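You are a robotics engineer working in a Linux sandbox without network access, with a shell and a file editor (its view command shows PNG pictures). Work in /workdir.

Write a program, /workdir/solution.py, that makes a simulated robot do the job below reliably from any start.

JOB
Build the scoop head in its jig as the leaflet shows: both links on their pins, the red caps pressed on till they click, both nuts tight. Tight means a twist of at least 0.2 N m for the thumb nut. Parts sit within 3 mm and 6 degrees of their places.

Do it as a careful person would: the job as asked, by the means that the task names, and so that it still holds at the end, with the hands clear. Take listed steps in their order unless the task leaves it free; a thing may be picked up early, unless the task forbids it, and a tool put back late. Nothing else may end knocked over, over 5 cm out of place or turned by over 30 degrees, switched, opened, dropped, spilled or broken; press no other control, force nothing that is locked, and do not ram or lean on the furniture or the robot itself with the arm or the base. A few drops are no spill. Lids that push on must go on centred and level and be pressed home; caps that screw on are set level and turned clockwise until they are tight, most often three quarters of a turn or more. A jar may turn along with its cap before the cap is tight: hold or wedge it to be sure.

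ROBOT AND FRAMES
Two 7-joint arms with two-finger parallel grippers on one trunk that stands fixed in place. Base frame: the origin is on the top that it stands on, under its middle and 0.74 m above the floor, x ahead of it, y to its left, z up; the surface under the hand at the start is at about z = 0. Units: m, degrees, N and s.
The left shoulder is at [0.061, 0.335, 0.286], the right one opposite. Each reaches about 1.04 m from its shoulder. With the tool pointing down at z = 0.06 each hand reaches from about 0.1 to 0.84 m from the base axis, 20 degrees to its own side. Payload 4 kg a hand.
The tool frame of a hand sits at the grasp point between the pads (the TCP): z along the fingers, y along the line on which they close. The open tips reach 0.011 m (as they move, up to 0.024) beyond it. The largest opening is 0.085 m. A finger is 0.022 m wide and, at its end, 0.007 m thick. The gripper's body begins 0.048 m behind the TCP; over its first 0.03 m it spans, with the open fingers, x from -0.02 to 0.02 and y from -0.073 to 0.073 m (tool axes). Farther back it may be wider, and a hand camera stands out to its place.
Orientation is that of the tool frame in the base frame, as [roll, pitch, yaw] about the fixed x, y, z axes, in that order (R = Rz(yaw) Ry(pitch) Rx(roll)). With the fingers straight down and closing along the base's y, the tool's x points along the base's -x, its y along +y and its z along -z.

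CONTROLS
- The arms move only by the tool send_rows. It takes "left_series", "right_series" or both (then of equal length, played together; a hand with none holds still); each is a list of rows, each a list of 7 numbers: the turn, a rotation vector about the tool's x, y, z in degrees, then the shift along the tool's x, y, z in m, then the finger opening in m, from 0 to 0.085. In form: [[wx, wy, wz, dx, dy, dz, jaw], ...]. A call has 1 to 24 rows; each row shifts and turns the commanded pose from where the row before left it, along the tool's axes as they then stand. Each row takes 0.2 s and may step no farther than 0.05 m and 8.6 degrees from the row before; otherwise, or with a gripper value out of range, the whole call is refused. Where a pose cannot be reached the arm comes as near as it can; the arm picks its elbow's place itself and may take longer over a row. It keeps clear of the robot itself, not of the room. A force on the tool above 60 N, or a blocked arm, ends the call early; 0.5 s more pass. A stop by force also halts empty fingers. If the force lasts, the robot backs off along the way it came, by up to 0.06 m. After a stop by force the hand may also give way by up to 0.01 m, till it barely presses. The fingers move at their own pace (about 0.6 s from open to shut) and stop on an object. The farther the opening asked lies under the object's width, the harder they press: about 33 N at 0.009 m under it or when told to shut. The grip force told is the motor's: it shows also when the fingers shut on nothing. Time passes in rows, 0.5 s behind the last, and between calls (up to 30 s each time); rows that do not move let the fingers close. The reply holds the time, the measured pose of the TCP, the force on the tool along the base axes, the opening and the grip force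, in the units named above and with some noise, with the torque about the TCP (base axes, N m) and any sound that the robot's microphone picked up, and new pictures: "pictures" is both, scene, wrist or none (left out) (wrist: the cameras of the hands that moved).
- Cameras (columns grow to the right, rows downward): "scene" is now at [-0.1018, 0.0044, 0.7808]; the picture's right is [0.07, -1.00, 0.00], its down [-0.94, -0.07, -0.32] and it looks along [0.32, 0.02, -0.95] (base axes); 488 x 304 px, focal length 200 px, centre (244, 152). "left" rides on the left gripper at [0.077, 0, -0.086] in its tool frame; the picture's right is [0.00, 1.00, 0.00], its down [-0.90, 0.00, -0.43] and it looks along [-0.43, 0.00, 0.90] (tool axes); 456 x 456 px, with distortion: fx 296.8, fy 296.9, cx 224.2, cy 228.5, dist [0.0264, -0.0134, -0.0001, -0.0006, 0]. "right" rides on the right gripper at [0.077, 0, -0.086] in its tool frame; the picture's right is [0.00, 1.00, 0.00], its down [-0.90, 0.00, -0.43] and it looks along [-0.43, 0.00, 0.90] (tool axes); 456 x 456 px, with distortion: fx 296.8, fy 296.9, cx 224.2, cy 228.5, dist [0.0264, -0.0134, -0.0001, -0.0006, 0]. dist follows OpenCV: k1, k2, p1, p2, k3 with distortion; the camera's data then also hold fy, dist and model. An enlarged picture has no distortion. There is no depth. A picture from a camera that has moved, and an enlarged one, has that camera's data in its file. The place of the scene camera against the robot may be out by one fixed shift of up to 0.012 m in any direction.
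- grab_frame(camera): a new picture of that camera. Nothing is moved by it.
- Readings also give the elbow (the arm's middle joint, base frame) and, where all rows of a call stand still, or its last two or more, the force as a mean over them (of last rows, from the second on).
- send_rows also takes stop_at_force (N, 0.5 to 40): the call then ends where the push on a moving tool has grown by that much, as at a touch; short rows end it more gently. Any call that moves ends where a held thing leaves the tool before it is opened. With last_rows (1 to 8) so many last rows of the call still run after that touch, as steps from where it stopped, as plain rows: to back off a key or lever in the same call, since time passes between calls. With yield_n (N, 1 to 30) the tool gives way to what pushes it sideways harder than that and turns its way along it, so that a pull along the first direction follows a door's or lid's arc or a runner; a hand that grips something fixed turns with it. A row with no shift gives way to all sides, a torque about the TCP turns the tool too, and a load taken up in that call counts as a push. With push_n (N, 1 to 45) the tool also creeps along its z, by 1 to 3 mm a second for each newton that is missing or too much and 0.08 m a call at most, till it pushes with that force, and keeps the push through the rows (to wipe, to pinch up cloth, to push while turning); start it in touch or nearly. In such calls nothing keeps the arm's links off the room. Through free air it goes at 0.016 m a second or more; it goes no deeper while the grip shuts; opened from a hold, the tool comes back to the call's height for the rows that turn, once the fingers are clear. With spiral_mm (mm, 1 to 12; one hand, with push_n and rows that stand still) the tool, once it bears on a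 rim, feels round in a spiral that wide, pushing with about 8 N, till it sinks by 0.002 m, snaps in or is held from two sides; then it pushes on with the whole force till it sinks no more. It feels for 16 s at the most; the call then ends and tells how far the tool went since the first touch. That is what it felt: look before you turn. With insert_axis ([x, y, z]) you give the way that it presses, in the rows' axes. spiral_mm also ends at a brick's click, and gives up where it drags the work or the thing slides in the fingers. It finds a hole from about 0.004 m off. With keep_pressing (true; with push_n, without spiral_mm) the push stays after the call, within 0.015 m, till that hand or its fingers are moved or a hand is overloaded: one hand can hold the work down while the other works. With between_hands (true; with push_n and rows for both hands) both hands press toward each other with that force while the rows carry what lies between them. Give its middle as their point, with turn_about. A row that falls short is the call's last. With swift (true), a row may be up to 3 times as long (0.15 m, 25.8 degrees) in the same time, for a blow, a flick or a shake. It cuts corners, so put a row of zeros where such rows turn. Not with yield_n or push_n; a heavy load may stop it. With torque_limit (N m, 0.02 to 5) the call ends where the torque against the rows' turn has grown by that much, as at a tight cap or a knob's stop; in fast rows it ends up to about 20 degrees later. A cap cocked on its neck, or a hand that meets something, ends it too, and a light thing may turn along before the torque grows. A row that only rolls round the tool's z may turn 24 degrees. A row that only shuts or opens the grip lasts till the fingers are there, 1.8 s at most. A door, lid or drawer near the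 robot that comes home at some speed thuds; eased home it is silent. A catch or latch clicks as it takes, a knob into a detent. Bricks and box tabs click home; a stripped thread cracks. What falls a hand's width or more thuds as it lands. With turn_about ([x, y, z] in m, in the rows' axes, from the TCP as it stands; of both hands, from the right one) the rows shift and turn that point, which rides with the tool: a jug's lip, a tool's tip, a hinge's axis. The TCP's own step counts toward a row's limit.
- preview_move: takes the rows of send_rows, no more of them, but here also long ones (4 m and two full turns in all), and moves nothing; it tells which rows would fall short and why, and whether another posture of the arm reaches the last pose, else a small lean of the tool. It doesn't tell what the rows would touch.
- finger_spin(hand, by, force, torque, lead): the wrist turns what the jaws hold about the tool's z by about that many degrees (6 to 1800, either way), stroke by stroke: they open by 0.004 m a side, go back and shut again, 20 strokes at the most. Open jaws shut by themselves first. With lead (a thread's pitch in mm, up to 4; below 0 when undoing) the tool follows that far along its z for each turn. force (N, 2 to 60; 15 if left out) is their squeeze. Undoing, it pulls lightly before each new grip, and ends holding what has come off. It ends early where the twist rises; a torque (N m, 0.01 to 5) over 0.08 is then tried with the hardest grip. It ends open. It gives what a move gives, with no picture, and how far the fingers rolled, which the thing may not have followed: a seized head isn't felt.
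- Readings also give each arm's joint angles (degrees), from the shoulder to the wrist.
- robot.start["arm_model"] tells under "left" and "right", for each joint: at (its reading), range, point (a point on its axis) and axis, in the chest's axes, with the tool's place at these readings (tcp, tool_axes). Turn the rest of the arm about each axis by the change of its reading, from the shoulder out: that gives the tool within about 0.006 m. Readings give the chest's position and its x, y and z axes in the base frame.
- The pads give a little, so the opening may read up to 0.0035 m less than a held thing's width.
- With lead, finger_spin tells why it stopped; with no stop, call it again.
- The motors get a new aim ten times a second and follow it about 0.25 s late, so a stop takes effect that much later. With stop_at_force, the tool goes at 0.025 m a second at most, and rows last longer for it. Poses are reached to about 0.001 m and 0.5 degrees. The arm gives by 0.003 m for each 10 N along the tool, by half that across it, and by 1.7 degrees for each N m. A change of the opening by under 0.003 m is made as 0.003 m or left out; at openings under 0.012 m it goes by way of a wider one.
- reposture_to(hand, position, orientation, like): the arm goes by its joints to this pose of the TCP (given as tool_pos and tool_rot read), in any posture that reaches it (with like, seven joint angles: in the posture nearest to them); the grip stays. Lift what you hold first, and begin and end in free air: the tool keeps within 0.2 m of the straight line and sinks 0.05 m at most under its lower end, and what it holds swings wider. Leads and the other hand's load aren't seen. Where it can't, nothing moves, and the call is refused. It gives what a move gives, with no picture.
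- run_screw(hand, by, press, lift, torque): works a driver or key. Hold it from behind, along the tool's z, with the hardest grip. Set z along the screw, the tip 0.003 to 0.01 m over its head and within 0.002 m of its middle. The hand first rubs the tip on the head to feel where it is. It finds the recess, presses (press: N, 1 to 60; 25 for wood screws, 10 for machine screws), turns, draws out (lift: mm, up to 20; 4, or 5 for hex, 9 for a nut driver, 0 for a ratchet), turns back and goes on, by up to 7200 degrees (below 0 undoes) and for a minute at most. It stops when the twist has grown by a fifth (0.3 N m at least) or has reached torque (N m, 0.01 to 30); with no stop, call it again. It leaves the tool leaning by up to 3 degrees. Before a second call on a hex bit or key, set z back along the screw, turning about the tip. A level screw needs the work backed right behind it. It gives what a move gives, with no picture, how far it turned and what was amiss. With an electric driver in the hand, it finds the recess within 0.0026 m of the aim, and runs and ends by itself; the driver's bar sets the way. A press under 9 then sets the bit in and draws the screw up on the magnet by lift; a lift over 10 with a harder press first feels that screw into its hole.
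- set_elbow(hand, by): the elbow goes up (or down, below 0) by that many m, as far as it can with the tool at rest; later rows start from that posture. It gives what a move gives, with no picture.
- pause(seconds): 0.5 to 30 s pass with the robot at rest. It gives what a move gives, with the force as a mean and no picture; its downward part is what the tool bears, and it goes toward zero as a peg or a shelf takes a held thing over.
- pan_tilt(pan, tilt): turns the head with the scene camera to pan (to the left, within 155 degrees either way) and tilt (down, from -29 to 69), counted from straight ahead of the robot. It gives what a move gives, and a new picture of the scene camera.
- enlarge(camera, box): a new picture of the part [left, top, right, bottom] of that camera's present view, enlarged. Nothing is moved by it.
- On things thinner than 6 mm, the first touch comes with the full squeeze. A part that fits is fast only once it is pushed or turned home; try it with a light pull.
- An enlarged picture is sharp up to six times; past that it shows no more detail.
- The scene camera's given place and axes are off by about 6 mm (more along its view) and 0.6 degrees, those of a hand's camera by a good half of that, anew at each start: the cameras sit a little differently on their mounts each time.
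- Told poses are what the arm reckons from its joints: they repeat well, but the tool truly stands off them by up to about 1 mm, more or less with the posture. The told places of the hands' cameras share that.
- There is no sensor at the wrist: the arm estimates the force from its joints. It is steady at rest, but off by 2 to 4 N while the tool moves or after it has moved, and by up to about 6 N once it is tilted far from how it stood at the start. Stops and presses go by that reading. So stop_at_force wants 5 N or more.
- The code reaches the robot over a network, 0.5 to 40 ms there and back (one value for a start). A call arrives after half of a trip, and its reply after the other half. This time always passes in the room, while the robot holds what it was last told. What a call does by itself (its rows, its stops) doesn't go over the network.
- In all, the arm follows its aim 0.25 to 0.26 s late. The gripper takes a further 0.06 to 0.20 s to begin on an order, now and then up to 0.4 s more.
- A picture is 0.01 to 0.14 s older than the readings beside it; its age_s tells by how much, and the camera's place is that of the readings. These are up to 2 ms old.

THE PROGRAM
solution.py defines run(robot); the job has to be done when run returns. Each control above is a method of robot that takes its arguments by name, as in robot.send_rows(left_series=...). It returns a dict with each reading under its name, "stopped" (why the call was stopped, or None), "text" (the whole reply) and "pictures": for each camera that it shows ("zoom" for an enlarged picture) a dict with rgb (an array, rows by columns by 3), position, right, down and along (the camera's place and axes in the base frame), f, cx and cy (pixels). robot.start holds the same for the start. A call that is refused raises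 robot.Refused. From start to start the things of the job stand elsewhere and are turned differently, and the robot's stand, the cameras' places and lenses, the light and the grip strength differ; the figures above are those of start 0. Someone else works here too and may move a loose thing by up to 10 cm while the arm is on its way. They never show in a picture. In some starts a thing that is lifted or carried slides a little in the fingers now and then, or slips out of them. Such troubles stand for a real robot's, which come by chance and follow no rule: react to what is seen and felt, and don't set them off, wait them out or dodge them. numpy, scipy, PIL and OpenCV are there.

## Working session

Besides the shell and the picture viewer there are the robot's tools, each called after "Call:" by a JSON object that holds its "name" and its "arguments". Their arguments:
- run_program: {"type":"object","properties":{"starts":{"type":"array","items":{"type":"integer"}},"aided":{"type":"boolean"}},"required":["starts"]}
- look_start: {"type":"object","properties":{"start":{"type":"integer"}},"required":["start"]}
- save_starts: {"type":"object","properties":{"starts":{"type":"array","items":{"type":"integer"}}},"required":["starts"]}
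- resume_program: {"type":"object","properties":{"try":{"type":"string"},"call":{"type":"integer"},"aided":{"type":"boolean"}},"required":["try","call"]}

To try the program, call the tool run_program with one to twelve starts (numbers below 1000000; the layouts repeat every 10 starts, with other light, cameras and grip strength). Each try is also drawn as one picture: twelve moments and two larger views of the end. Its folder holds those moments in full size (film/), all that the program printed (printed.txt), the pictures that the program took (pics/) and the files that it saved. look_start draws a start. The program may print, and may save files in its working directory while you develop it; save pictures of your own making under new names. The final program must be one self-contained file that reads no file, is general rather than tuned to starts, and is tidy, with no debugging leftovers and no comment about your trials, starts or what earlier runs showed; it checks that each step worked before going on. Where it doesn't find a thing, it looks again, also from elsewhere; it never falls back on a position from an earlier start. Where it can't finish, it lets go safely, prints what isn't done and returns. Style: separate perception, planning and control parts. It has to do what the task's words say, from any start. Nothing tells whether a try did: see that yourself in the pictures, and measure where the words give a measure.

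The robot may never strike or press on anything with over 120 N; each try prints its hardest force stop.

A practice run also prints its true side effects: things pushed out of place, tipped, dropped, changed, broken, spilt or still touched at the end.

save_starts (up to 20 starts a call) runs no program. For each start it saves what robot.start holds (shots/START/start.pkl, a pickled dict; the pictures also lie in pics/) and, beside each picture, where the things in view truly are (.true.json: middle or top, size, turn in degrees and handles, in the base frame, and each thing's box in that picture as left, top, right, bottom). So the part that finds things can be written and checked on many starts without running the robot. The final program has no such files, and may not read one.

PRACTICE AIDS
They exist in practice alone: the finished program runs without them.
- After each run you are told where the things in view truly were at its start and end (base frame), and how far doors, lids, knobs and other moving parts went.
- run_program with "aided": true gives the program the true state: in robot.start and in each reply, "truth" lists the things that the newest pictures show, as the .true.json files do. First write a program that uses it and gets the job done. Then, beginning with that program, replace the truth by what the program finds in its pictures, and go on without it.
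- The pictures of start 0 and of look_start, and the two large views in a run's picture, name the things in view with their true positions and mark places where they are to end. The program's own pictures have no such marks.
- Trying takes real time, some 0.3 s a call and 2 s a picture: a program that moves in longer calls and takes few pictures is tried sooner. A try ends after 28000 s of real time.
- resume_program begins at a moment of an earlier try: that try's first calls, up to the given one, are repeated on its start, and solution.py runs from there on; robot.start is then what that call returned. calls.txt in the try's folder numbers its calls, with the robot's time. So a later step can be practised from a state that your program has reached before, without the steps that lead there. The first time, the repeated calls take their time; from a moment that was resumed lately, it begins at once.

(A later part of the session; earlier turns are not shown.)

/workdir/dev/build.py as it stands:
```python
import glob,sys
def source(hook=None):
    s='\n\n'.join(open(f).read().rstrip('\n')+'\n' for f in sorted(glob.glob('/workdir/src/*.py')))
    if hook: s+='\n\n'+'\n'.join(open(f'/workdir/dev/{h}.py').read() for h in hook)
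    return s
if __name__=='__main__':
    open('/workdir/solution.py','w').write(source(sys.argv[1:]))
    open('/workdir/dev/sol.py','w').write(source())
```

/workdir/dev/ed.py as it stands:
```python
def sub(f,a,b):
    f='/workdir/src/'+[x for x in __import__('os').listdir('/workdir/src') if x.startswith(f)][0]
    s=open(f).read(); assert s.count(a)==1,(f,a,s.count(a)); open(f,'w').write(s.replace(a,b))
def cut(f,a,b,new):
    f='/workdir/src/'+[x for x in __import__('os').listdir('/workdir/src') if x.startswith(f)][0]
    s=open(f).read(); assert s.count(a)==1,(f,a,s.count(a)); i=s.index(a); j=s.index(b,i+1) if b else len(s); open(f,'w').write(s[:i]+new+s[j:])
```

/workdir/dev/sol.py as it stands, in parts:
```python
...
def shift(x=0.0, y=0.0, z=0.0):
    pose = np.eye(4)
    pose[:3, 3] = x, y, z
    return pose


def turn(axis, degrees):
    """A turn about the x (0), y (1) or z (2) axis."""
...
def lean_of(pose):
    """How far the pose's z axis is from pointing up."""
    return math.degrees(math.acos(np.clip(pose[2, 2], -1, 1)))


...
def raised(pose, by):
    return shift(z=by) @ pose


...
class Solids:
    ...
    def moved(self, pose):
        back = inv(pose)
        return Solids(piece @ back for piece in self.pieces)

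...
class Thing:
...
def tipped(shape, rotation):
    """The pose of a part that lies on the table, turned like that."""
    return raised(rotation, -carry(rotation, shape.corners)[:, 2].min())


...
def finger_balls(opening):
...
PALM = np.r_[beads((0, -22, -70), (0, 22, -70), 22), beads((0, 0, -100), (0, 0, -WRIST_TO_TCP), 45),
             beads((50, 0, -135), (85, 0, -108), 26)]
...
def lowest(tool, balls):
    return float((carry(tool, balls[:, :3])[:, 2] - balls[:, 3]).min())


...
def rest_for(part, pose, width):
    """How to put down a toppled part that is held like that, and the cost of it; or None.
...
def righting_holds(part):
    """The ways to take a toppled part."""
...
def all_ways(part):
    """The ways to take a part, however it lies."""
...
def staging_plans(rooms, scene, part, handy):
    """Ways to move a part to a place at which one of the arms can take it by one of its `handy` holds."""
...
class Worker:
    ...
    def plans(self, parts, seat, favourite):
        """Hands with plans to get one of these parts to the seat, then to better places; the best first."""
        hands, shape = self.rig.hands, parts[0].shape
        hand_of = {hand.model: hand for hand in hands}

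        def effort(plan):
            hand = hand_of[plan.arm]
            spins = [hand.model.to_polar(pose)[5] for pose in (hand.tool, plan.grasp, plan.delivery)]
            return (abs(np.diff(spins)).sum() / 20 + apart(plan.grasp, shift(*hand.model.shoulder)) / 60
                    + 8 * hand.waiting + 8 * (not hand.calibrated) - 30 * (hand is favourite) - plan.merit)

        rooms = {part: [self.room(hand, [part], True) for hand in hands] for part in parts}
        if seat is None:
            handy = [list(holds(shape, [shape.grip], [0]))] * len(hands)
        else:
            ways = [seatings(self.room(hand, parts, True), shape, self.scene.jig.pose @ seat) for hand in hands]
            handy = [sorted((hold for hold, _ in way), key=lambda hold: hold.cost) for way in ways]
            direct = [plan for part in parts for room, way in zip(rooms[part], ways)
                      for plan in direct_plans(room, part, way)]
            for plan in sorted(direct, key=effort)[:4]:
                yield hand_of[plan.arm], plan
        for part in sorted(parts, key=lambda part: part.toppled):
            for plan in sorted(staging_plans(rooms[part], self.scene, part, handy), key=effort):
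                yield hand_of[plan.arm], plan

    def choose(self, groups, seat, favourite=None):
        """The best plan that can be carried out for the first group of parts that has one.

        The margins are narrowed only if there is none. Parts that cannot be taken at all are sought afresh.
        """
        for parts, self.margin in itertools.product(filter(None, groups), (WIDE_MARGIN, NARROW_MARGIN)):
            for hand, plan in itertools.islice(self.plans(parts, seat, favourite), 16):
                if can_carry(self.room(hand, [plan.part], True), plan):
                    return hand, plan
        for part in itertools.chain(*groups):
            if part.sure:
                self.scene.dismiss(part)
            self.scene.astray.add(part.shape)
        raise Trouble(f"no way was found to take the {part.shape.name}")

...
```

```bash
cd /workdir; sed -n 211,460p src/50_planning.py
```

```text
def rest_for(part, pose, width):
    """How to put down a toppled part that is held like that, and the cost of it; or None.

    It is stood up if it can be. Else a round part is laid on its side, and any other stays as it was.
    """
    shape = part.shape
    for tilt in (0,) if shape.symmetry else (0, 90, -90):
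        rest = tipped(shape, turn(1, tilt))
        lean, fall = 180 - lean_of(rest @ pose), max(0.0, 0.5 - lowest(rest @ pose, finger_balls(width)))
        if lean < 57 and lowest(rest @ pose, PALM) > 22 and fall < 7:
            return raised(rest, fall), lean ** 2 / 200 + fall + 60 * bool(tilt)
    if shape.symmetry:
        return tipped(shape, shift(*shape.centre - part.centre) @ part.pose), 60
    return None


def righting_holds(part):
    """The ways to take a toppled part."""
    shape = part.shape
    floor = max(0.0, carry(part.pose, shape.corners)[:, 2].min())
    for (point, line, width), lean, depth in itertools.product(clamps(shape), LEANS, (6, 3)):
        x, y, z = part.pose[:3, :3] @ line
        if abs(z) > 0.6:
            continue
        roll = math.degrees(math.asin(z))
        frame = flat(*carry(part.pose, point), math.degrees(math.atan2(-x, y))) @ turn(0, roll)
        fingers = np.r_[finger_balls(width), finger_balls(width + 12)]
        rise = depth + min(0.0, lowest(frame @ pinch((0, 0, 0), 0, lean, depth, width), fingers) - floor - 1.5)
        pose = inv(part.pose) @ frame @ pinch((0, 0, 0), 0, lean, rise, width)
        if rise > (-1 if shape.symmetry else 1.5) and clear_of(shape, pose, (width + 3, width + HANDOVER_PLAY)):
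            if ending := rest_for(part, pose, width):
                cost = (lean ** 2 + 3 * roll ** 2) / 200 + 2 * (6 - rise) + math.dist(point, shape.centre) / 10
                yield Hold(pose, width, cost + ending[1], ending[0])


def same_turns(shape):
    """The turns that leave a part as it was."""
    return [turn(2, yaw) for yaw in range(0, 360, shape.symmetry or 15)]


def landing_ease(room, tool, opening, least_gap):
    """How well the hand can come down the last few centimetres to this pose, or below 0."""
    hand = hand_balls(opening)
    ease = room.groping_ease(tool, hand)
    if ease < 0:
        return ease
    return min(ease, 15, 5 * (min(room.low_clearance(raised(tool, by), hand) for by in (0, 8, 20, 40)) - least_gap))


@dataclass(eq=False)
class Plan:
    """A part, the arm that takes it and how, and the pose that the part is to be given."""
    part: Thing
    arm: ArmModel
    spin: np.ndarray
    hold: Hold
    opening: float
    merit: float = 0.0
    goal: np.ndarray = None
    direct: bool = True     # whether the goal is the seat, or a better place to take the part from
    onward: Hold = None     # how the other hand takes the part over, if the goal is in the air

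    @property
    def grasp(self):
        return self.part.pose @ self.spin @ self.hold.pose

    @property
    def hover(self):
        """The pose above the grasp with the fingertips just clear of the part."""
        top = carry(self.part.pose, self.part.shape.corners)[:, 2].max()
        return lifted(self.grasp, finger_balls(self.opening), top + 10)

    @property
    def delivery(self):
        return self.goal @ self.hold.pose


def merit_of(room, plan):
    """How good a grasp is, or None if the hand gets to it neither from above nor from the side."""
    hand, grasp = hand_balls(plan.opening), plan.grasp
    misses = sum(much_alike(miss, grasp) for miss in room.misses)
    ease = landing_ease(room, grasp, plan.opening, 1.0)
    if ease <= 0 or misses > 2:
        return None
    overhead = room.ease(lifted(grasp, hand), hand)
    if overhead <= 0 and (room.groping_ease(plan.hover, hand) <= 0 or not way_up(room, plan.hover, hand)):
        return None
    return (min(ease, max(overhead, 0)) + 3 * min(room.ease(grasp, hand), 0) + (plan.opening - plan.hold.width) / 2
            - plan.hold.cost - 12 * misses)


def grasps(room, part, ways):
    """The plans with which this arm can take a part where it lies. Each way is a turn of the part and a hold."""
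    for spin, hold in ways:
        for play in (12, 6):
            plan = Plan(part, room.arm, spin, hold, hold.width + play)
            if (merit := merit_of(room, plan)) is not None:
                yield replace(plan, merit=merit)
                break


def varied(plans):
    """The plans by merit, without those whose grasp is much like that of a better one."""
    kept = []
    for plan in sorted(plans, key=lambda plan: -plan.merit):
        if not any(much_alike(plan.grasp, grasp) for grasp in kept):
            kept.append(plan.grasp)
            yield plan


def all_ways(part):
    """The ways to take a part, however it lies."""
    shape = part.shape
    if not part.toppled:
        return list(itertools.product(same_turns(shape), holds(shape, shape.grips, LEANS)))
    level = turn(2, 0 if shape.symmetry else math.degrees(math.atan2(part.pose[2, 1], part.pose[2, 0])))
    flips = [np.eye(4), shape.half_turns[0]][:1 + shape.reversible]
    spins = [level @ spin @ flip for spin in same_turns(shape)[::2] for flip in flips]
    return [(spin, hold) for spin in spins for hold in righting_holds(Thing(shape, part.pose @ spin))]


def placings(room, shape, place, hold, play, least_gap):
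    """The poses in which a held part can be put down there, each with its ease, the best first.

    A round part may be turned in any way.
    """
    hand, found = np.r_[hand_balls(hold.width + play), carry_balls(inv(hold.pose), shape.balls)], []
    for spin in same_turns(shape)[:1 if shape.symmetry else None]:
        pose = place @ spin @ hold.rest
        tool = pose @ hold.pose
        ease = room.ease(lifted(tool, hand), hand)
        if ease > 0 and (ease := min(ease, landing_ease(room, tool, hold.width + play, least_gap))) > 0:
            found.append((ease + 0.05 * room.arm.slack(tool), pose))
    return sorted(found, key=lambda item: -item[0])


def seatings(room, shape, seat):
    """The upright holds with which this arm can seat a part, each with the part's pose for it."""
    return [(replace(hold, cost=hold.cost - ease), goal) for hold in holds(shape, [shape.grip], [0])
            for ease, goal in placings(room, shape, seat, hold, 1, -0.6)[:1]]


def direct_plans(room, part, ways):
    """The ways for this arm to take a part from above and put it straight in its seat."""
    for hold, goal in [] if part.toppled else ways:
        for plan in grasps(room, part, itertools.product(same_turns(part.shape), [hold])):
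            yield replace(plan, goal=goal)


def free_poses(scene, part, near):
    """Poses on the bare table with room all round the part; those near a point and far from the edge first."""
    shape = part.shape
    own = (part.solids.distance(scene.cells + (0, 0, part.centre[2])) < 25) & (part in scene.loose)
    taken = cKDTree(scene.cells[~(scene.bare | own & scene.seen) | (scene.table.inset(scene.cells) < 40), :2])
    things = solids_of([thing for thing in scene.loose if thing is not part] + scene.assembly() + scene.backdrop())
    outline = shape.balls[::3, :3] * (1, 1, 0)
    spots = scene.cells[taken.query(scene.cells[:, :2])[0] > 38][::3]
    costs = np.hypot(*(spots - near)[:, :2].T) + 3 * np.maximum(SAFE_INSET - scene.table.inset(spots), 0)
    for spot in spots[np.argsort(costs)]:
        for yaw in range(0, shape.symmetry or 1, 30):
            pose = flat(*spot, yaw) @ shift(*-shape.centre[:2])
            points = carry(pose, outline)
            if taken.query(points[:, :2])[0].min() > 28 and things.distance(points + (0, 0, 4)).min() > 30:
                yield pose


def meetings(giver, taker, shape, hold):
    """Upright holds by which the taker can get a part from the giver, each with a pose in the air for that."""
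    def sweep(way):
        return np.concatenate([carry_balls(way.pose @ shift(z=-back), hand_balls(way.width + HANDOVER_PLAY))
                               for back in (0, 20, 40)])

    def ease(pose, onward):
        sides = [(room, pose @ way.pose @ off, hand_balls(way.width + HANDOVER_PLAY))
                 for room, way in ((giver, hold), (taker, onward)) for off in (np.eye(4), STAND_OFF)]
        slack = min(room.arm.slack(tool) for room, tool, _ in sides)
        if slack < 10:
            return slack - 10
        limbs = ball_gap(*(room.arm.limb_balls(tool) for room, tool, _ in sides[::2]))
        return min(slack, limbs - 60, *(room.clearance(tool, hand) for room, tool, hand in sides))

    x, y, _ = taker.arm.shoulder - giver.arm.shoulder
    frames = [flat(ahead, 0, 230, math.degrees(math.atan2(y, x)) + yaw) @ turn(1, pitch) @ turn(0, roll)
              for ahead, yaw, pitch, roll in itertools.product((280, 400, 520), (0, 30, -30), (0, 25, -25), ALL_ROUND)]
    grips = [grip for grip in shape.grips if grip.yaws == ACROSS]
    for onward in sorted(holds(shape, grips, LEANS[:9]), key=lambda onward: onward.cost):
        balls = sweep(onward)
        if ball_gap(sweep(hold), balls) > 8 and (shape.solids.distance(balls[:, :3]) - balls[:, 3]).min() > 2:
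            facing = np.eye(4)
            facing[:3, :3] = Rotation.align_vectors([(1, 0, 0)], [(hold.pose - onward.pose)[:3, 2]])[0].as_matrix()
            poses = [frame @ facing @ shift(*-(hold.pose + onward.pose)[:3, 3] / 2) for frame in frames]
            eases = [ease(pose, onward) for pose in poses]
            if max(eases) > 5:
                yield onward, poses[np.argmax(eases)]


def staging_plans(rooms, scene, part, handy):
    """Ways to move a part to a place at which one of the arms can take it by one of its `handy` holds."""
    shape, ways = part.shape, all_ways(part)
    options = [(room, plan) for room in rooms for plan in itertools.islice(varied(grasps(room, part, ways)), 4)]

    def good_place(pose):
        return any(plan.merit + plan.hold.cost > 18 for room, best in zip(rooms, handy)
                   for plan in grasps(room, Thing(shape, pose), itertools.product(same_turns(shape), best[:2])))

    def goals(room, hold):
        """Where to put the part; if it does not stand there yet, a second move has to be able to stand it up."""
        lying = Thing(shape, tipped(shape, hold.rest))
        second = [way for way in all_ways(lying) if lean_of(way[1].rest) < 1] if lying.toppled else []
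        second = sorted(second, key=lambda way: way[1].cost)[:6]
        for place in places:
            for ease, goal in placings(room, shape, place, hold, 8, 4):
                if ease > 5 and (not lying.toppled or any(
                        any(grasps(either, Thing(shape, tipped(shape, goal)), second)) for either in rooms)):
                    yield goal
                    break

    near = (2 * scene.jig.centre + part.centre) / 3
    places = list(itertools.islice(filter(good_place, free_poses(scene, part, near)), 40)) if options else []
    for room, plan in options:
        if shape.symmetry and lean_of(plan.hold.rest) > 1:
            endings = itertools.islice(meetings(room, rooms[room is rooms[0]], shape, plan.hold), 1)
        else:
            endings = ((None, goal) for goal in itertools.islice(goals(room, plan.hold), 2))
        for onward, goal in endings:
            yield replace(plan, goal=goal, direct=False, onward=onward)


def can_carry(room, plan):
    """Whether the hand gets to the part, up with it and over to the goal."""
    hand = np.r_[hand_balls(plan.hold.width), carry_balls(inv(plan.hold.pose), plan.part.shape.balls)]
    way = way_up(room, plan.hover, hand_balls(plan.opening)) and way_up(room, raised(plan.grasp, 8), hand)
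    return way is not None and find_route(room, way[-1], lifted(plan.delivery, hand), hand, False) is not None


# ---- where to look from, and where to wait ----------------------------------

def sight_line(slant):
    """A direction in the tool's frame in which the camera looks past the fingers."""
    return turn(1, -slant)[:3, 2]


def look_pose(mount, target, distance, attitude, slant):
    """The tool's pose from which the camera sees the target, `slant` away from along the tool."""
    return shift(*target) @ attitude @ shift(*-(mount[:3, 3] + distance * sight_line(slant)))


def attitudes(yaw_step, leans):
    """Attitudes of the tool, each leaning this much toward four sides."""
    for lean, yaw in itertools.product(leans, range(0, 360, yaw_step)):
```

```bash
cd /workdir/dev; cat > _e.py <<'E'
from ed import *
cut('50','def rest_for(','def righting_holds','''def rest_for(part, pose, width, turning):
    """How to put down a toppled part that is held like that, and the cost of it; or None.

    If it is to be turned, it is stood up if it can be. Else a round part is laid on its side, and any other
    stays as it was.
    """
    shape = part.shape
    for tilt in ((0,) if shape.symmetry else (0, 90, -90)) * turning:
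        rest = tipped(shape, turn(1, tilt))
        lean, fall = 180 - lean_of(rest @ pose), max(0.0, 0.5 - lowest(rest @ pose, finger_balls(width)))
        if lean < 57 and lowest(rest @ pose, PALM) > 22 and fall < 7:
            return raised(rest, fall), lean ** 2 / 200 + fall + 60 * bool(tilt)
    if shape.symmetry or not turning:
        return tipped(shape, shift(*shape.centre - part.centre) @ part.pose), 60
    return None


''')
sub('50','def righting_holds(part):','def righting_holds(part, turning):')
sub('50','rest_for(part, pose, width):','rest_for(part, pose, width, turning):')
sub('50','''def all_ways(part):
    """The ways to take a part, however it lies."""''','''def all_ways(part, turning=True):
    """The ways to take a part, however it lies; a toppled one is to be turned, or only to be moved."""''')
sub('50','righting_holds(Thing(shape, part.pose @ spin))]','righting_holds(Thing(shape, part.pose @ spin), turning)]')
sub('50','''def staging_plans(rooms, scene, part, handy):''','''def staging_plans(rooms, scene, part, handy, turning):''')
sub('50','part.shape, all_ways(part)\n','part.shape, all_ways(part, turning)\n')
sub('50','''a second move has to be able to stand it up."""''','''a second move has to be able to turn it there."""''')
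sub('50','''        second = [way for way in all_ways(lying) if lean_of(way[1].rest) < 1] if lying.toppled else []
''','''        second = [way for way in all_ways(lying) if lean_of(way[1].rest) < max(1, lean_of(lying.pose) - 60)
                  ] if lying.toppled else []
''')
sub('70','''            for plan in sorted(staging_plans(rooms[part], self.scene, part, handy), key=effort):
                yield hand_of[plan.arm], plan
''','''            for turning in (True, False)[:1 + part.toppled]:
                for plan in sorted(staging_plans(rooms[part], self.scene, part, handy, turning), key=effort):
                    yield hand_of[plan.arm], plan
''')
sub('70','self.plans(parts, seat, favourite), 16)','self.plans(parts, seat, favourite), 24)')
E
python3 _e.py; python3 build.py; grep -n "def toppled" -B1 -A4 ../src/*.py; grep -n "def tipped" -A8 ../src/*.py; sed -n 1,200p dry.py
```

```text
../src/20_models.py-381-    @property
../src/20_models.py:382:    def toppled(self):
../src/20_models.py-383-        return lean_of(self.pose) > 8
../src/20_models.py-384-
../src/20_models.py-385-
../src/20_models.py-386-def tipped(shape, rotation):
../src/20_models.py:386:def tipped(shape, rotation):
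../src/20_models.py-387-    """The pose of a part that lies on the table, turned like that."""
../src/20_models.py-388-    return raised(rotation, -carry(rotation, shape.corners)[:, 2].min())
../src/20_models.py-389-
../src/20_models.py-390-
../src/20_models.py-391-def solids_of(things):
../src/20_models.py-392-    return sum((thing.solids for thing in things), Solids())
../src/20_models.py-393-
../src/20_models.py-394-
"""dry run of the job's planning, with true poses in place of pictures"""
import os; os.environ['OMP_NUM_THREADS']='1'; os.environ['OPENBLAS_NUM_THREADS']='1'
from off import *
from top import top
import sol,copy,traceback,types
def base_scenes():
    f='/workdir/dev/dry_scenes.pkl'
    if not os.path.exists(f):
        out={}
        for s in range(10):
            st,v=mosaic(10+s);sc=Scene(v);sc.update(v)
            st={k:x for k,x in st.items()}; st['pictures']={k:{**p,'rgb':np.zeros((456,1))} for k,p in st['pictures'].items()}
            out[s]=(st,sc.table.pose,sc.table.half,sc.leaflet.pose,sc.jig.pose,[(t.shape.name,t.pose) for t in sc.loose],v.pose)
        pickle.dump(out,open(f,'wb'))
    return pickle.load(open(f,'rb'))
B=base_scenes()
class TooLong(BaseException): pass
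class World:
    def __init__(w,i,j,seed):
        w.rng=rng=np.random.default_rng(seed); w.start,tp,half,lp,jp,_,w.head=copy.deepcopy(B[i])
        w.table=Table(tp,half);w.leaflet=Thing(LEAFLET,lp);w.jig=Thing(JIG,jp)
        things=[Thing(SH[n],jp@inv(B[j][4])@p) for n,p in B[j][5]]
        w.things=[]
        for t in sorted(things,key=lambda t:-t.shape.radius):
            if i==j or (t.pose[2,3]<5 and w.ok(t)): w.things.append(t)
            elif t.pose[2,3]>5 and any(o.shape in(BOARD,COVER) and o.solids.distance([(*t.centre[:2],4)])[0]<0 for o in w.things): w.things.append(t)
        for sh,n in PARTS_LIST.items():
            while sum(t.shape is sh for t in w.things)<n:
                r,a=rng.uniform(150,480),rng.uniform(0,360)
                t=Thing(sh,flat(*carry(jp@turn(2,a),(r,0,0))[:2],0,rng.uniform(0,360)))
                if w.ok(t): w.things.append(t)
        if 100<=seed<200:
            for t in w.things:
                if not t.shape.symmetry and rng.random()<.3 and t.pose[2,3]<5: t.pose=shift(*t.pose[:2,3])@tipped(t.shape,turn(2,rng.uniform(0,360))@turn(1,180 if t.shape is NUT else 90))
        w.pdrop=0 if seed<200 else .025 if seed==200 else .06;w.drops=[];w.want=0;w.time=0;w.calls=0;w.events=[]
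    def ok(w,t):
        p=carry(t.pose,t.shape.corners)*(1,1,0)+(0,0,4)
        p=np.r_[p,carry(t.pose,t.shape.marks)*(1,1,0)+(0,0,4)]
        if w.table.inset(p).min()<30 or np.hypot(*t.centre[:2])>800 or (w.leaflet.solids.hide(w.head[:3,3],p)).any(): return False
        if solids_of([w.jig,w.leaflet]+[o for o in w.things if o is not t]).distance(p).min()<22: return False
        return ball_gap(np.c_[p,np.zeros(len(p))],np.r_[[(0,0,0,112),(60,330,0,77),(60,-330,0,77)]])>0
def drop(w,t,fitted):
    rng=w.rng;c=t.centre
    others=solids_of([w.jig,w.leaflet]+w.things+fitted)
    for _ in range(500):
        R=np.eye(4);R[:3,:3]=t.shape.rests[rng.integers(len(t.shape.rests))] if rng.random()<.4 else turn(0,180*rng.integers(2))[:3,:3]
        if t.shape is SLIDER and R[2,2]<-.9: R=turn(1,4.4)@R if 0 else R
        p=tipped(t.shape,turn(2,rng.uniform(0,360))@R@shift(*-t.shape.centre));p=shift(*(c[:2]+rng.normal(0,80,2)))@p
        if t.shape.reversible and lean_of(p)>90: p=p@t.shape.half_turns[0]
        for z in (0,15.7,21.4):
            t.pose=raised(p,z);P=carry(t.pose,np.r_[t.shape.corners,t.shape.marks])
            under=w.jig.solids.distance([(*t.centre[:2],z-1)])[0]<0
            if (z==0 or under) and others.distance(P).min()>-.01 and w.table.inset(P).min()>5 and ball_gap(np.c_[P,0*P[:,0]],np.r_[[(0,0,0,55),(60,330,0,55),(60,-330,0,55)]])>0:
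                w.things.append(t);w.drops.append(f'{t.shape.name}@{t.centre[0]:.0f},{t.centre[1]:.0f},{z:.0f}/{lean_of(t.pose):.0f}');return
def install(w,verbose):
    def hread(s,r):
        if hasattr(s,'tool'): return
        _read(s,r)
    def send(s,steps,**o):
        for st in steps:
            s.tool=s.tool@from_step(st); w.time+=.2
            if s.model.slack(s.tool)<-6: w.events.append(f'unreachable {s.name} {desc(s.tool)} {s.model.slack(s.tool):.0f}')
        w.time+=.6;w.calls+=1
        if w.time>1100+500*len(w.drops): raise TooLong
        q=s.model.posture(s.tool)
        if q is not None: s.joints=q;s.elbow=s.model.frames(q)[0]
        ball=np.r_[s.model.limb_balls(s.tool,s.elbow)[2:],carry_balls(s.tool,s.outline)]
        if getattr(s.rig.other(s),'held',None) and s.held: ball=ball[:-len(s.held.shape.balls)]
        ob=s.rig.other(s).body
        if s.rig.other(s).held: ob=ob[:-len(s.rig.other(s).held.shape.balls)]
        g=min(ball_gap(ball,ob),ball_gap(ball,MAST),(w.leaflet.solids.distance(ball[:,:3])-ball[:,3]).min())
        if g<0: w.events.append(f'collision {s.name} {desc(s.tool)} {g:.0f} arm {ball_gap(ball,ob):.0f} mast {ball_gap(ball,MAST):.0f} '+'<'.join(x.name for x in traceback.extract_stack()[::-1] if 'sol.py' in x.filename)[:90]);verbose and print(w.events[-1])
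        if s.opening==0 and (w.want or getattr(s,'got',None)):
            o=s.rig.other(s)
            if getattr(s,'got',None) and not getattr(o,'got',None) and s.tool[2,3]>60 and len(steps)>3 and not o and 0: pass
            if getattr(s,'got',None):
                if not getattr(o,'got',None) and lowest(s.tool,s.outline)>100 and w.rng.random()<w.pdrop and len(w.drops)<3:
                    t,rel=s.got;s.got=None;t.pose=s.tool@rel;s.width=0;drop(w,t,w.job.scene.assembly())
                    if verbose: print('   DROP',w.drops[-1])
            elif getattr(o,'got',None):
                s.got=(o.got[0],inv(s.tool)@o.tool@o.got[1]);s.width=w.want;w.handovers+=1
            else:
                t=min((t for t in w.things if t.shape.grip),key=lambda t:t.solids.distance([carry(s.tool,(0,0,22))])[0])
                s.got=(t,inv(s.tool)@t.pose);w.things.remove(t);s.width=w.want
        else:
            if getattr(s,'got',None):
                t,rel=s.got;s.got=None;t.pose=s.tool@rel
                if getattr(s.rig.other(s),'got',None): s.width=s.opening;return {'stopped':None}
                if carry(t.pose,t.shape.corners)[:,2].min()<12: t.pose=tipped(t.shape,t.pose) if lean_of(t.pose)>8 else flat(*t.pose[:2,3],0,yaw_of(t.pose))
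                if t.centre[2]<35 and w.jig.solids.distance([t.centre*(1,1,0)+(0,0,5)])[0]>0: w.things.append(t)
            s.width=s.opening
        return {'stopped':None}
    def fview(eye,pose,balls,test):
        v=types.SimpleNamespace(eye=eye,pose=pose,blank_out=lambda *a:None)
        v.shows=lambda P:test(P)&~balls_hide(balls,eye,P)&~w.leaflet.solids.hide(eye,P); return v
    def picture(s,target=None,half=0):
        cam=s.tool@s.mount
        def test(P):
            x=carry(inv(cam),P);return (abs(x[:,:2]).max(1)<.76*x[:,2])&(x[:,2]<600)
        return fview(cam[:3,3],cam,np.r_[MAST,s.model.column,s.rig.other(s).body,carry_balls(s.tool,finger_balls(s.width))],test)
    def overview(s): return fview(w.head[:3,3],w.head,np.concatenate([MAST[:-3][MAST[:-3,2]<700]]+[h.body for h in s.hands]),lambda P:np.ones(len(P),bool))
    def sinit(s,v):
        s.table,s.leaflet,s.jig,s.loose,s.fitted,s.decoys=w.table,w.leaflet,Thing(JIG,w.jig.pose.copy()),[],{},[]
        s.astray=set();s.misses=[];s.cells=s.table.grid(20);s.seen,s.bare=np.zeros((2,len(s.cells)),bool)
    def update(s,v):
        vis=lambda t:v.shows(carry(t.pose,t.shape.marks)).mean()
        same=lambda a,b,d:a.shape is b.shape and math.dist(a.centre,b.centre)<d
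        kept=[t for t in s.loose if t.sure and (vis(t)<.3 or any(same(t,x,6) for x in w.things))]
        found=[Thing(t.shape,t.pose.copy()) for t in w.things if vis(t)>.6 and not (t.shape.symmetry and t.toppled) and w.jig.solids.distance([(*t.centre[:2],5)])[0]>0 and not any(same(t,x,6) for x in kept)]
        s.loose=kept+[t for t in s.loose if not t.sure and vis(t)<.95 and not any(same(f,t,25+t.shape.radius/2) for f in found)]+found
        placed=[p.shape for p in s.fitted.values()]
        for sh,n in {**PARTS_LIST,BOARD:2}.items():
            for st in s.of_kind(sh)[::-1][n-placed.count(sh):]: s.loose.remove(st)
        shown=v.shows(s.cells);s.seen|=shown&np.all([v.shows(s.cells+(*d,10)) for d in circle(0,0,22,4)],0)
        s.bare[shown]=solids_of(w.things+[w.jig,w.leaflet]).distance(s.cells[shown]+(0,0,3))>9
    def suspects(s,v,shape):
        return [Thing(t.shape,t.pose.copy()) for t in w.things if t.shape is shape and (v.shows(carry(t.pose,t.shape.marks))&~solids_of(s.assembly()).grown(-1).hide(v.eye,carry(t.pose,t.shape.marks))).mean()>.6]
    sol.Scene.suspects=suspects;sol.colours_show=lambda *a:True;sol.is_gone=lambda *a:False
    def look_at_part(s,hand,plan):
        if w.rng.random()<w.pmove:
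            t=min(w.things,key=lambda t:math.dist(t.centre,plan.part.centre));old=t.pose
            if t.pose[2,3]<5 and not (t.shape is COVER and any(3<o.pose[2,3]<12 for o in w.things)):
                t.pose=shift(*w.rng.uniform(-70,70,2))@old@turn(2,w.rng.uniform(-20,20))
                if not w.ok(t): t.pose=old
        return _lap(s,hand,plan)
    H=sol.Hand;H.read=hread;H.send=send;H.picture=picture;H.tidy_posture=lambda s,r:True
    H.spin=lambda s,t:s.release(12); H.wring=lambda s,t:t
    sol.Rig.overview=overview;sol.Rig.heard_click=lambda s:True
    sol.Scene.__init__=sinit;sol.Scene.update=update
    sol.fit_edges=lambda v,sh,g,*a:Fit(g,np.eye(6),1.0)
    def fl(v,p,o):
        t=min((t for t in w.things if t.shape is p.shape),key=lambda t:math.dist(t.centre,p.centre),default=None)
        return Fit(t.pose.copy(),np.eye(6),1.0) if t and math.dist(t.centre,p.centre)<12 else Fit(p.pose,np.eye(6),0)
    sol.fit_fallen=lambda v,sh,m,*a:fl(v,Thing(sh,shift(*m-sh.centre)),None)
    def fl2(v,p,o):
        f=fl(v,p,o);return f if p.sure or lean_of(f.pose)<8 else Fit(p.pose,np.eye(6),0.5)
    sol.fit_loose=fl2
    def take(s,shape,hold,grasp):
        w.want=hold.width-1
        try: _take(s,shape,hold,grasp)
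        finally: w.want=0
    H.take=take
    sol.search_colours=lambda *a:w.jig.pose;sol.colour_match=lambda *a:(1,1);sol.calibrate=lambda m,s:(m,w.jig.pose.copy())
    H.lower=lambda s,by,f,stride=5:(s.line(raised(s.tool,-by),stride),False)[1]
    sol.Worker.look_at_part=look_at_part
    def choose(s,*a,**k):
        r=_choose(s,*a,**k);h,p=r
        if verbose: print(f'   {w.time:.0f}s choose {h.name} {p.part.shape.name} {desc(p.part.pose)} grasp {desc(p.grasp)} merit {p.merit:.0f} direct {p.direct} onward {p.onward is not None}')
        w.staged+=.5*(not p.direct);w.narrow+=s.margin<10;return r
    sol.Worker.choose=choose
    def examine(s,h,p):
        try: return _ex(s,h,p)
        except Trouble as e:
            if verbose: print('   examine',h.name,p.shape.name,p.centre,e)
            raise
    sol.Worker.examine=examine
    for n in ('verify',):
        if hasattr(sol.Job,n): setattr(sol.Job,n,lambda *a:True)
_take=sol.Hand.take;_read=sol.Hand.read;_lap=sol.Worker.look_at_part;_choose=sol.Worker.choose
_ex=sol.Worker.examine;_do=sol.Job.do
def do(s,step):
    try: return _do(s,step)
    except (Trouble,GiveUp): raise
    except Exception: sol.print(traceback.format_exc()[-700:]); raise
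sol.Job.do=do
def dry(i,j,seed=0,verbose=False,pmove=.2):
    w=World(i,j,seed);w.pmove=pmove;w.staged=w.narrow=w.handovers=0;install(w,verbose);out=[]
    sol.print=lambda *a:(out.append(' '.join(map(str,a))),verbose and print('>>',*a))
    t=time.process_time();w.job=job=sol.Job(types.SimpleNamespace(start=w.start))
    import signal
    def alarm(n,f):
        w.events.insert(0,'CPU '+'<'.join(x.name for x in traceback.extract_stack(f)[::-1] if 'sol.py' in x.filename)[-200:]);raise TooLong
    signal.signal(signal.SIGALRM,alarm);signal.alarm(150)
    try: job.run()
    except TooLong: out.append('Stopped: too long at '+str(len(job.scene.fitted)))
    except Exception: out.append(traceback.format_exc()[-600:])
    signal.alarm(0);ok=out[-1].startswith('The scoop')
    msgs=[m for k,m in enumerate(out[:-1]) if 'not where' not in m and 'slipped' not in m and m not in out[:k]]
    print(i,j,seed,'OK ' if ok else 'FAIL',f'sim {w.time:.0f} cpu {time.process_time()-t:.0f} staged {w.staged} narrow {w.narrow} ho {w.handovers}',*w.drops,msgs[:4] or '',w.events[:2] or '','' if ok else [m for m in out if m.startswith(('Stopped','Traceback'))][0][-400:].split('Not done')[0],flush=True)
    return w,job,ok
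def _d(a): return dry(*a)[2]
if __name__=='__main__':
    from multiprocessing import Pool
    a=sys.argv[1:]
    if a[0]=='same': L=[(i,i,int(a[1])) for i in range(10)]
    elif a[0]=='mix':
        r=np.random.default_rng(int(a[1]));L=[(k%10,int(r.integers(10)),int(a[1])) for k in range(int(a[2]))]
    else:
        w,job,ok=dry(*map(int,a),verbose=True)
        sheet([top(job.scene,[(h.model,h.tool) for h in job.rig.hands],k=.55,extra=w.things)],c=1);sys.exit()
    with Pool(2) as p: R=p.map(_d,L,1)
    print(sum(R),'of',len(R))
```

```bash
cd /workdir; ls; ls dev; wc -l src/*.py; grep -n "turning\|toppled" src/*.py | head -80
```

```text
dev
pics
runs
shots
solution.py
src
start0
_e.py
_l.py
_t.py
_v.py
base.py
build.py
cache_0.pkl
cache_1.pkl
cache_10.pkl
cache_11.pkl
cache_12.pkl
cache_13.pkl
cache_14.pkl
cache_15.pkl
cache_16.pkl
cache_17.pkl
cache_18.pkl
cache_19.pkl
cache_2.pkl
cache_20.pkl
cache_21.pkl
cache_22.pkl
cache_23.pkl
cache_24.pkl
cache_25.pkl
cache_26.pkl
cache_27.pkl
cache_28.pkl
cache_29.pkl
cache_3.pkl
cache_30.pkl
cache_31.pkl
cache_32.pkl
cache_33.pkl
cache_34.pkl
cache_35.pkl
cache_36.pkl
cache_37.pkl
cache_5.pkl
cache_6.pkl
cache_7.pkl
cache_8.pkl
cache_9.pkl
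cfg.json
cfg.py
checks.py
colstat.py
dbg.py
drops.py
dry.py
dry_scenes.pkl
ed.py
exams.py
fp.pkl
fp.py
fp2.py
heldbench.pkl
heldbench.py
heldset.py
hook.py
jigbench.py
jigfit.pkl
jigfit2.pkl
lg.sh
links.py
m_jig.py
m_jig2.py
m_parts.py
m_parts2.py
meas.py
mont.py
o.pkl
o.txt
o2.txt
off.py
scenes.pkl
settle.py
sheet.py
sliderbench.pkl
sliderbench.py
sliderx.py
slides.py
sol.py
src_024
src_025
src_025b
src_028
src_029
src_036
src_037
src_mid
t1.py
t3.sh
t_drop.py
t_plan.py
t_scene.py
t_sus.py
t_take.py
top.py
tri.py
unused.py
x1.py
x2.py
   193 src/10_geometry.py
   427 src/20_models.py
   804 src/30_perception.py
    92 src/40_kinematics.py
   531 src/50_planning.py
   284 src/60_control.py
   631 src/70_job.py
  2962 total
src/20_models.py:382:    def toppled(self):
src/30_perception.py:634:            return hidden.mean() > 0.05 or not old.toppled and colours_show(view, old, screens)
src/30_perception.py:747:        tilt, axes = 2 if part.toppled else 0.1, block_diag(part.pose[:3, :3], np.eye(3))
src/50_planning.py:211:def rest_for(part, pose, width, turning):
src/50_planning.py:212:    """How to put down a toppled part that is held like that, and the cost of it; or None.
src/50_planning.py:218:    for tilt in ((0,) if shape.symmetry else (0, 90, -90)) * turning:
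src/50_planning.py:223:    if shape.symmetry or not turning:
src/50_planning.py:228:def righting_holds(part, turning):
src/50_planning.py:229:    """The ways to take a toppled part."""
src/50_planning.py:242:            if ending := rest_for(part, pose, width, turning):
src/50_planning.py:322:def all_ways(part, turning=True):
src/50_planning.py:323:    """The ways to take a part, however it lies; a toppled one is to be turned, or only to be moved."""
src/50_planning.py:325:    if not part.toppled:
src/50_planning.py:330:    return [(spin, hold) for spin in spins for hold in righting_holds(Thing(shape, part.pose @ spin), turning)]
src/50_planning.py:356:    for hold, goal in [] if part.toppled else ways:
src/50_planning.py:408:def staging_plans(rooms, scene, part, handy, turning):
src/50_planning.py:410:    shape, ways = part.shape, all_ways(part, turning)
src/50_planning.py:421:                  ] if lying.toppled else []
src/50_planning.py:425:                if ease > 5 and (not lying.toppled or any(
src/70_job.py:272:        for part in sorted(parts, key=lambda part: part.toppled):
src/70_job.py:273:            for turning in (True, False)[:1 + part.toppled]:
src/70_job.py:274:                for plan in sorted(staging_plans(rooms[part], self.scene, part, handy, turning), key=effort):
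```

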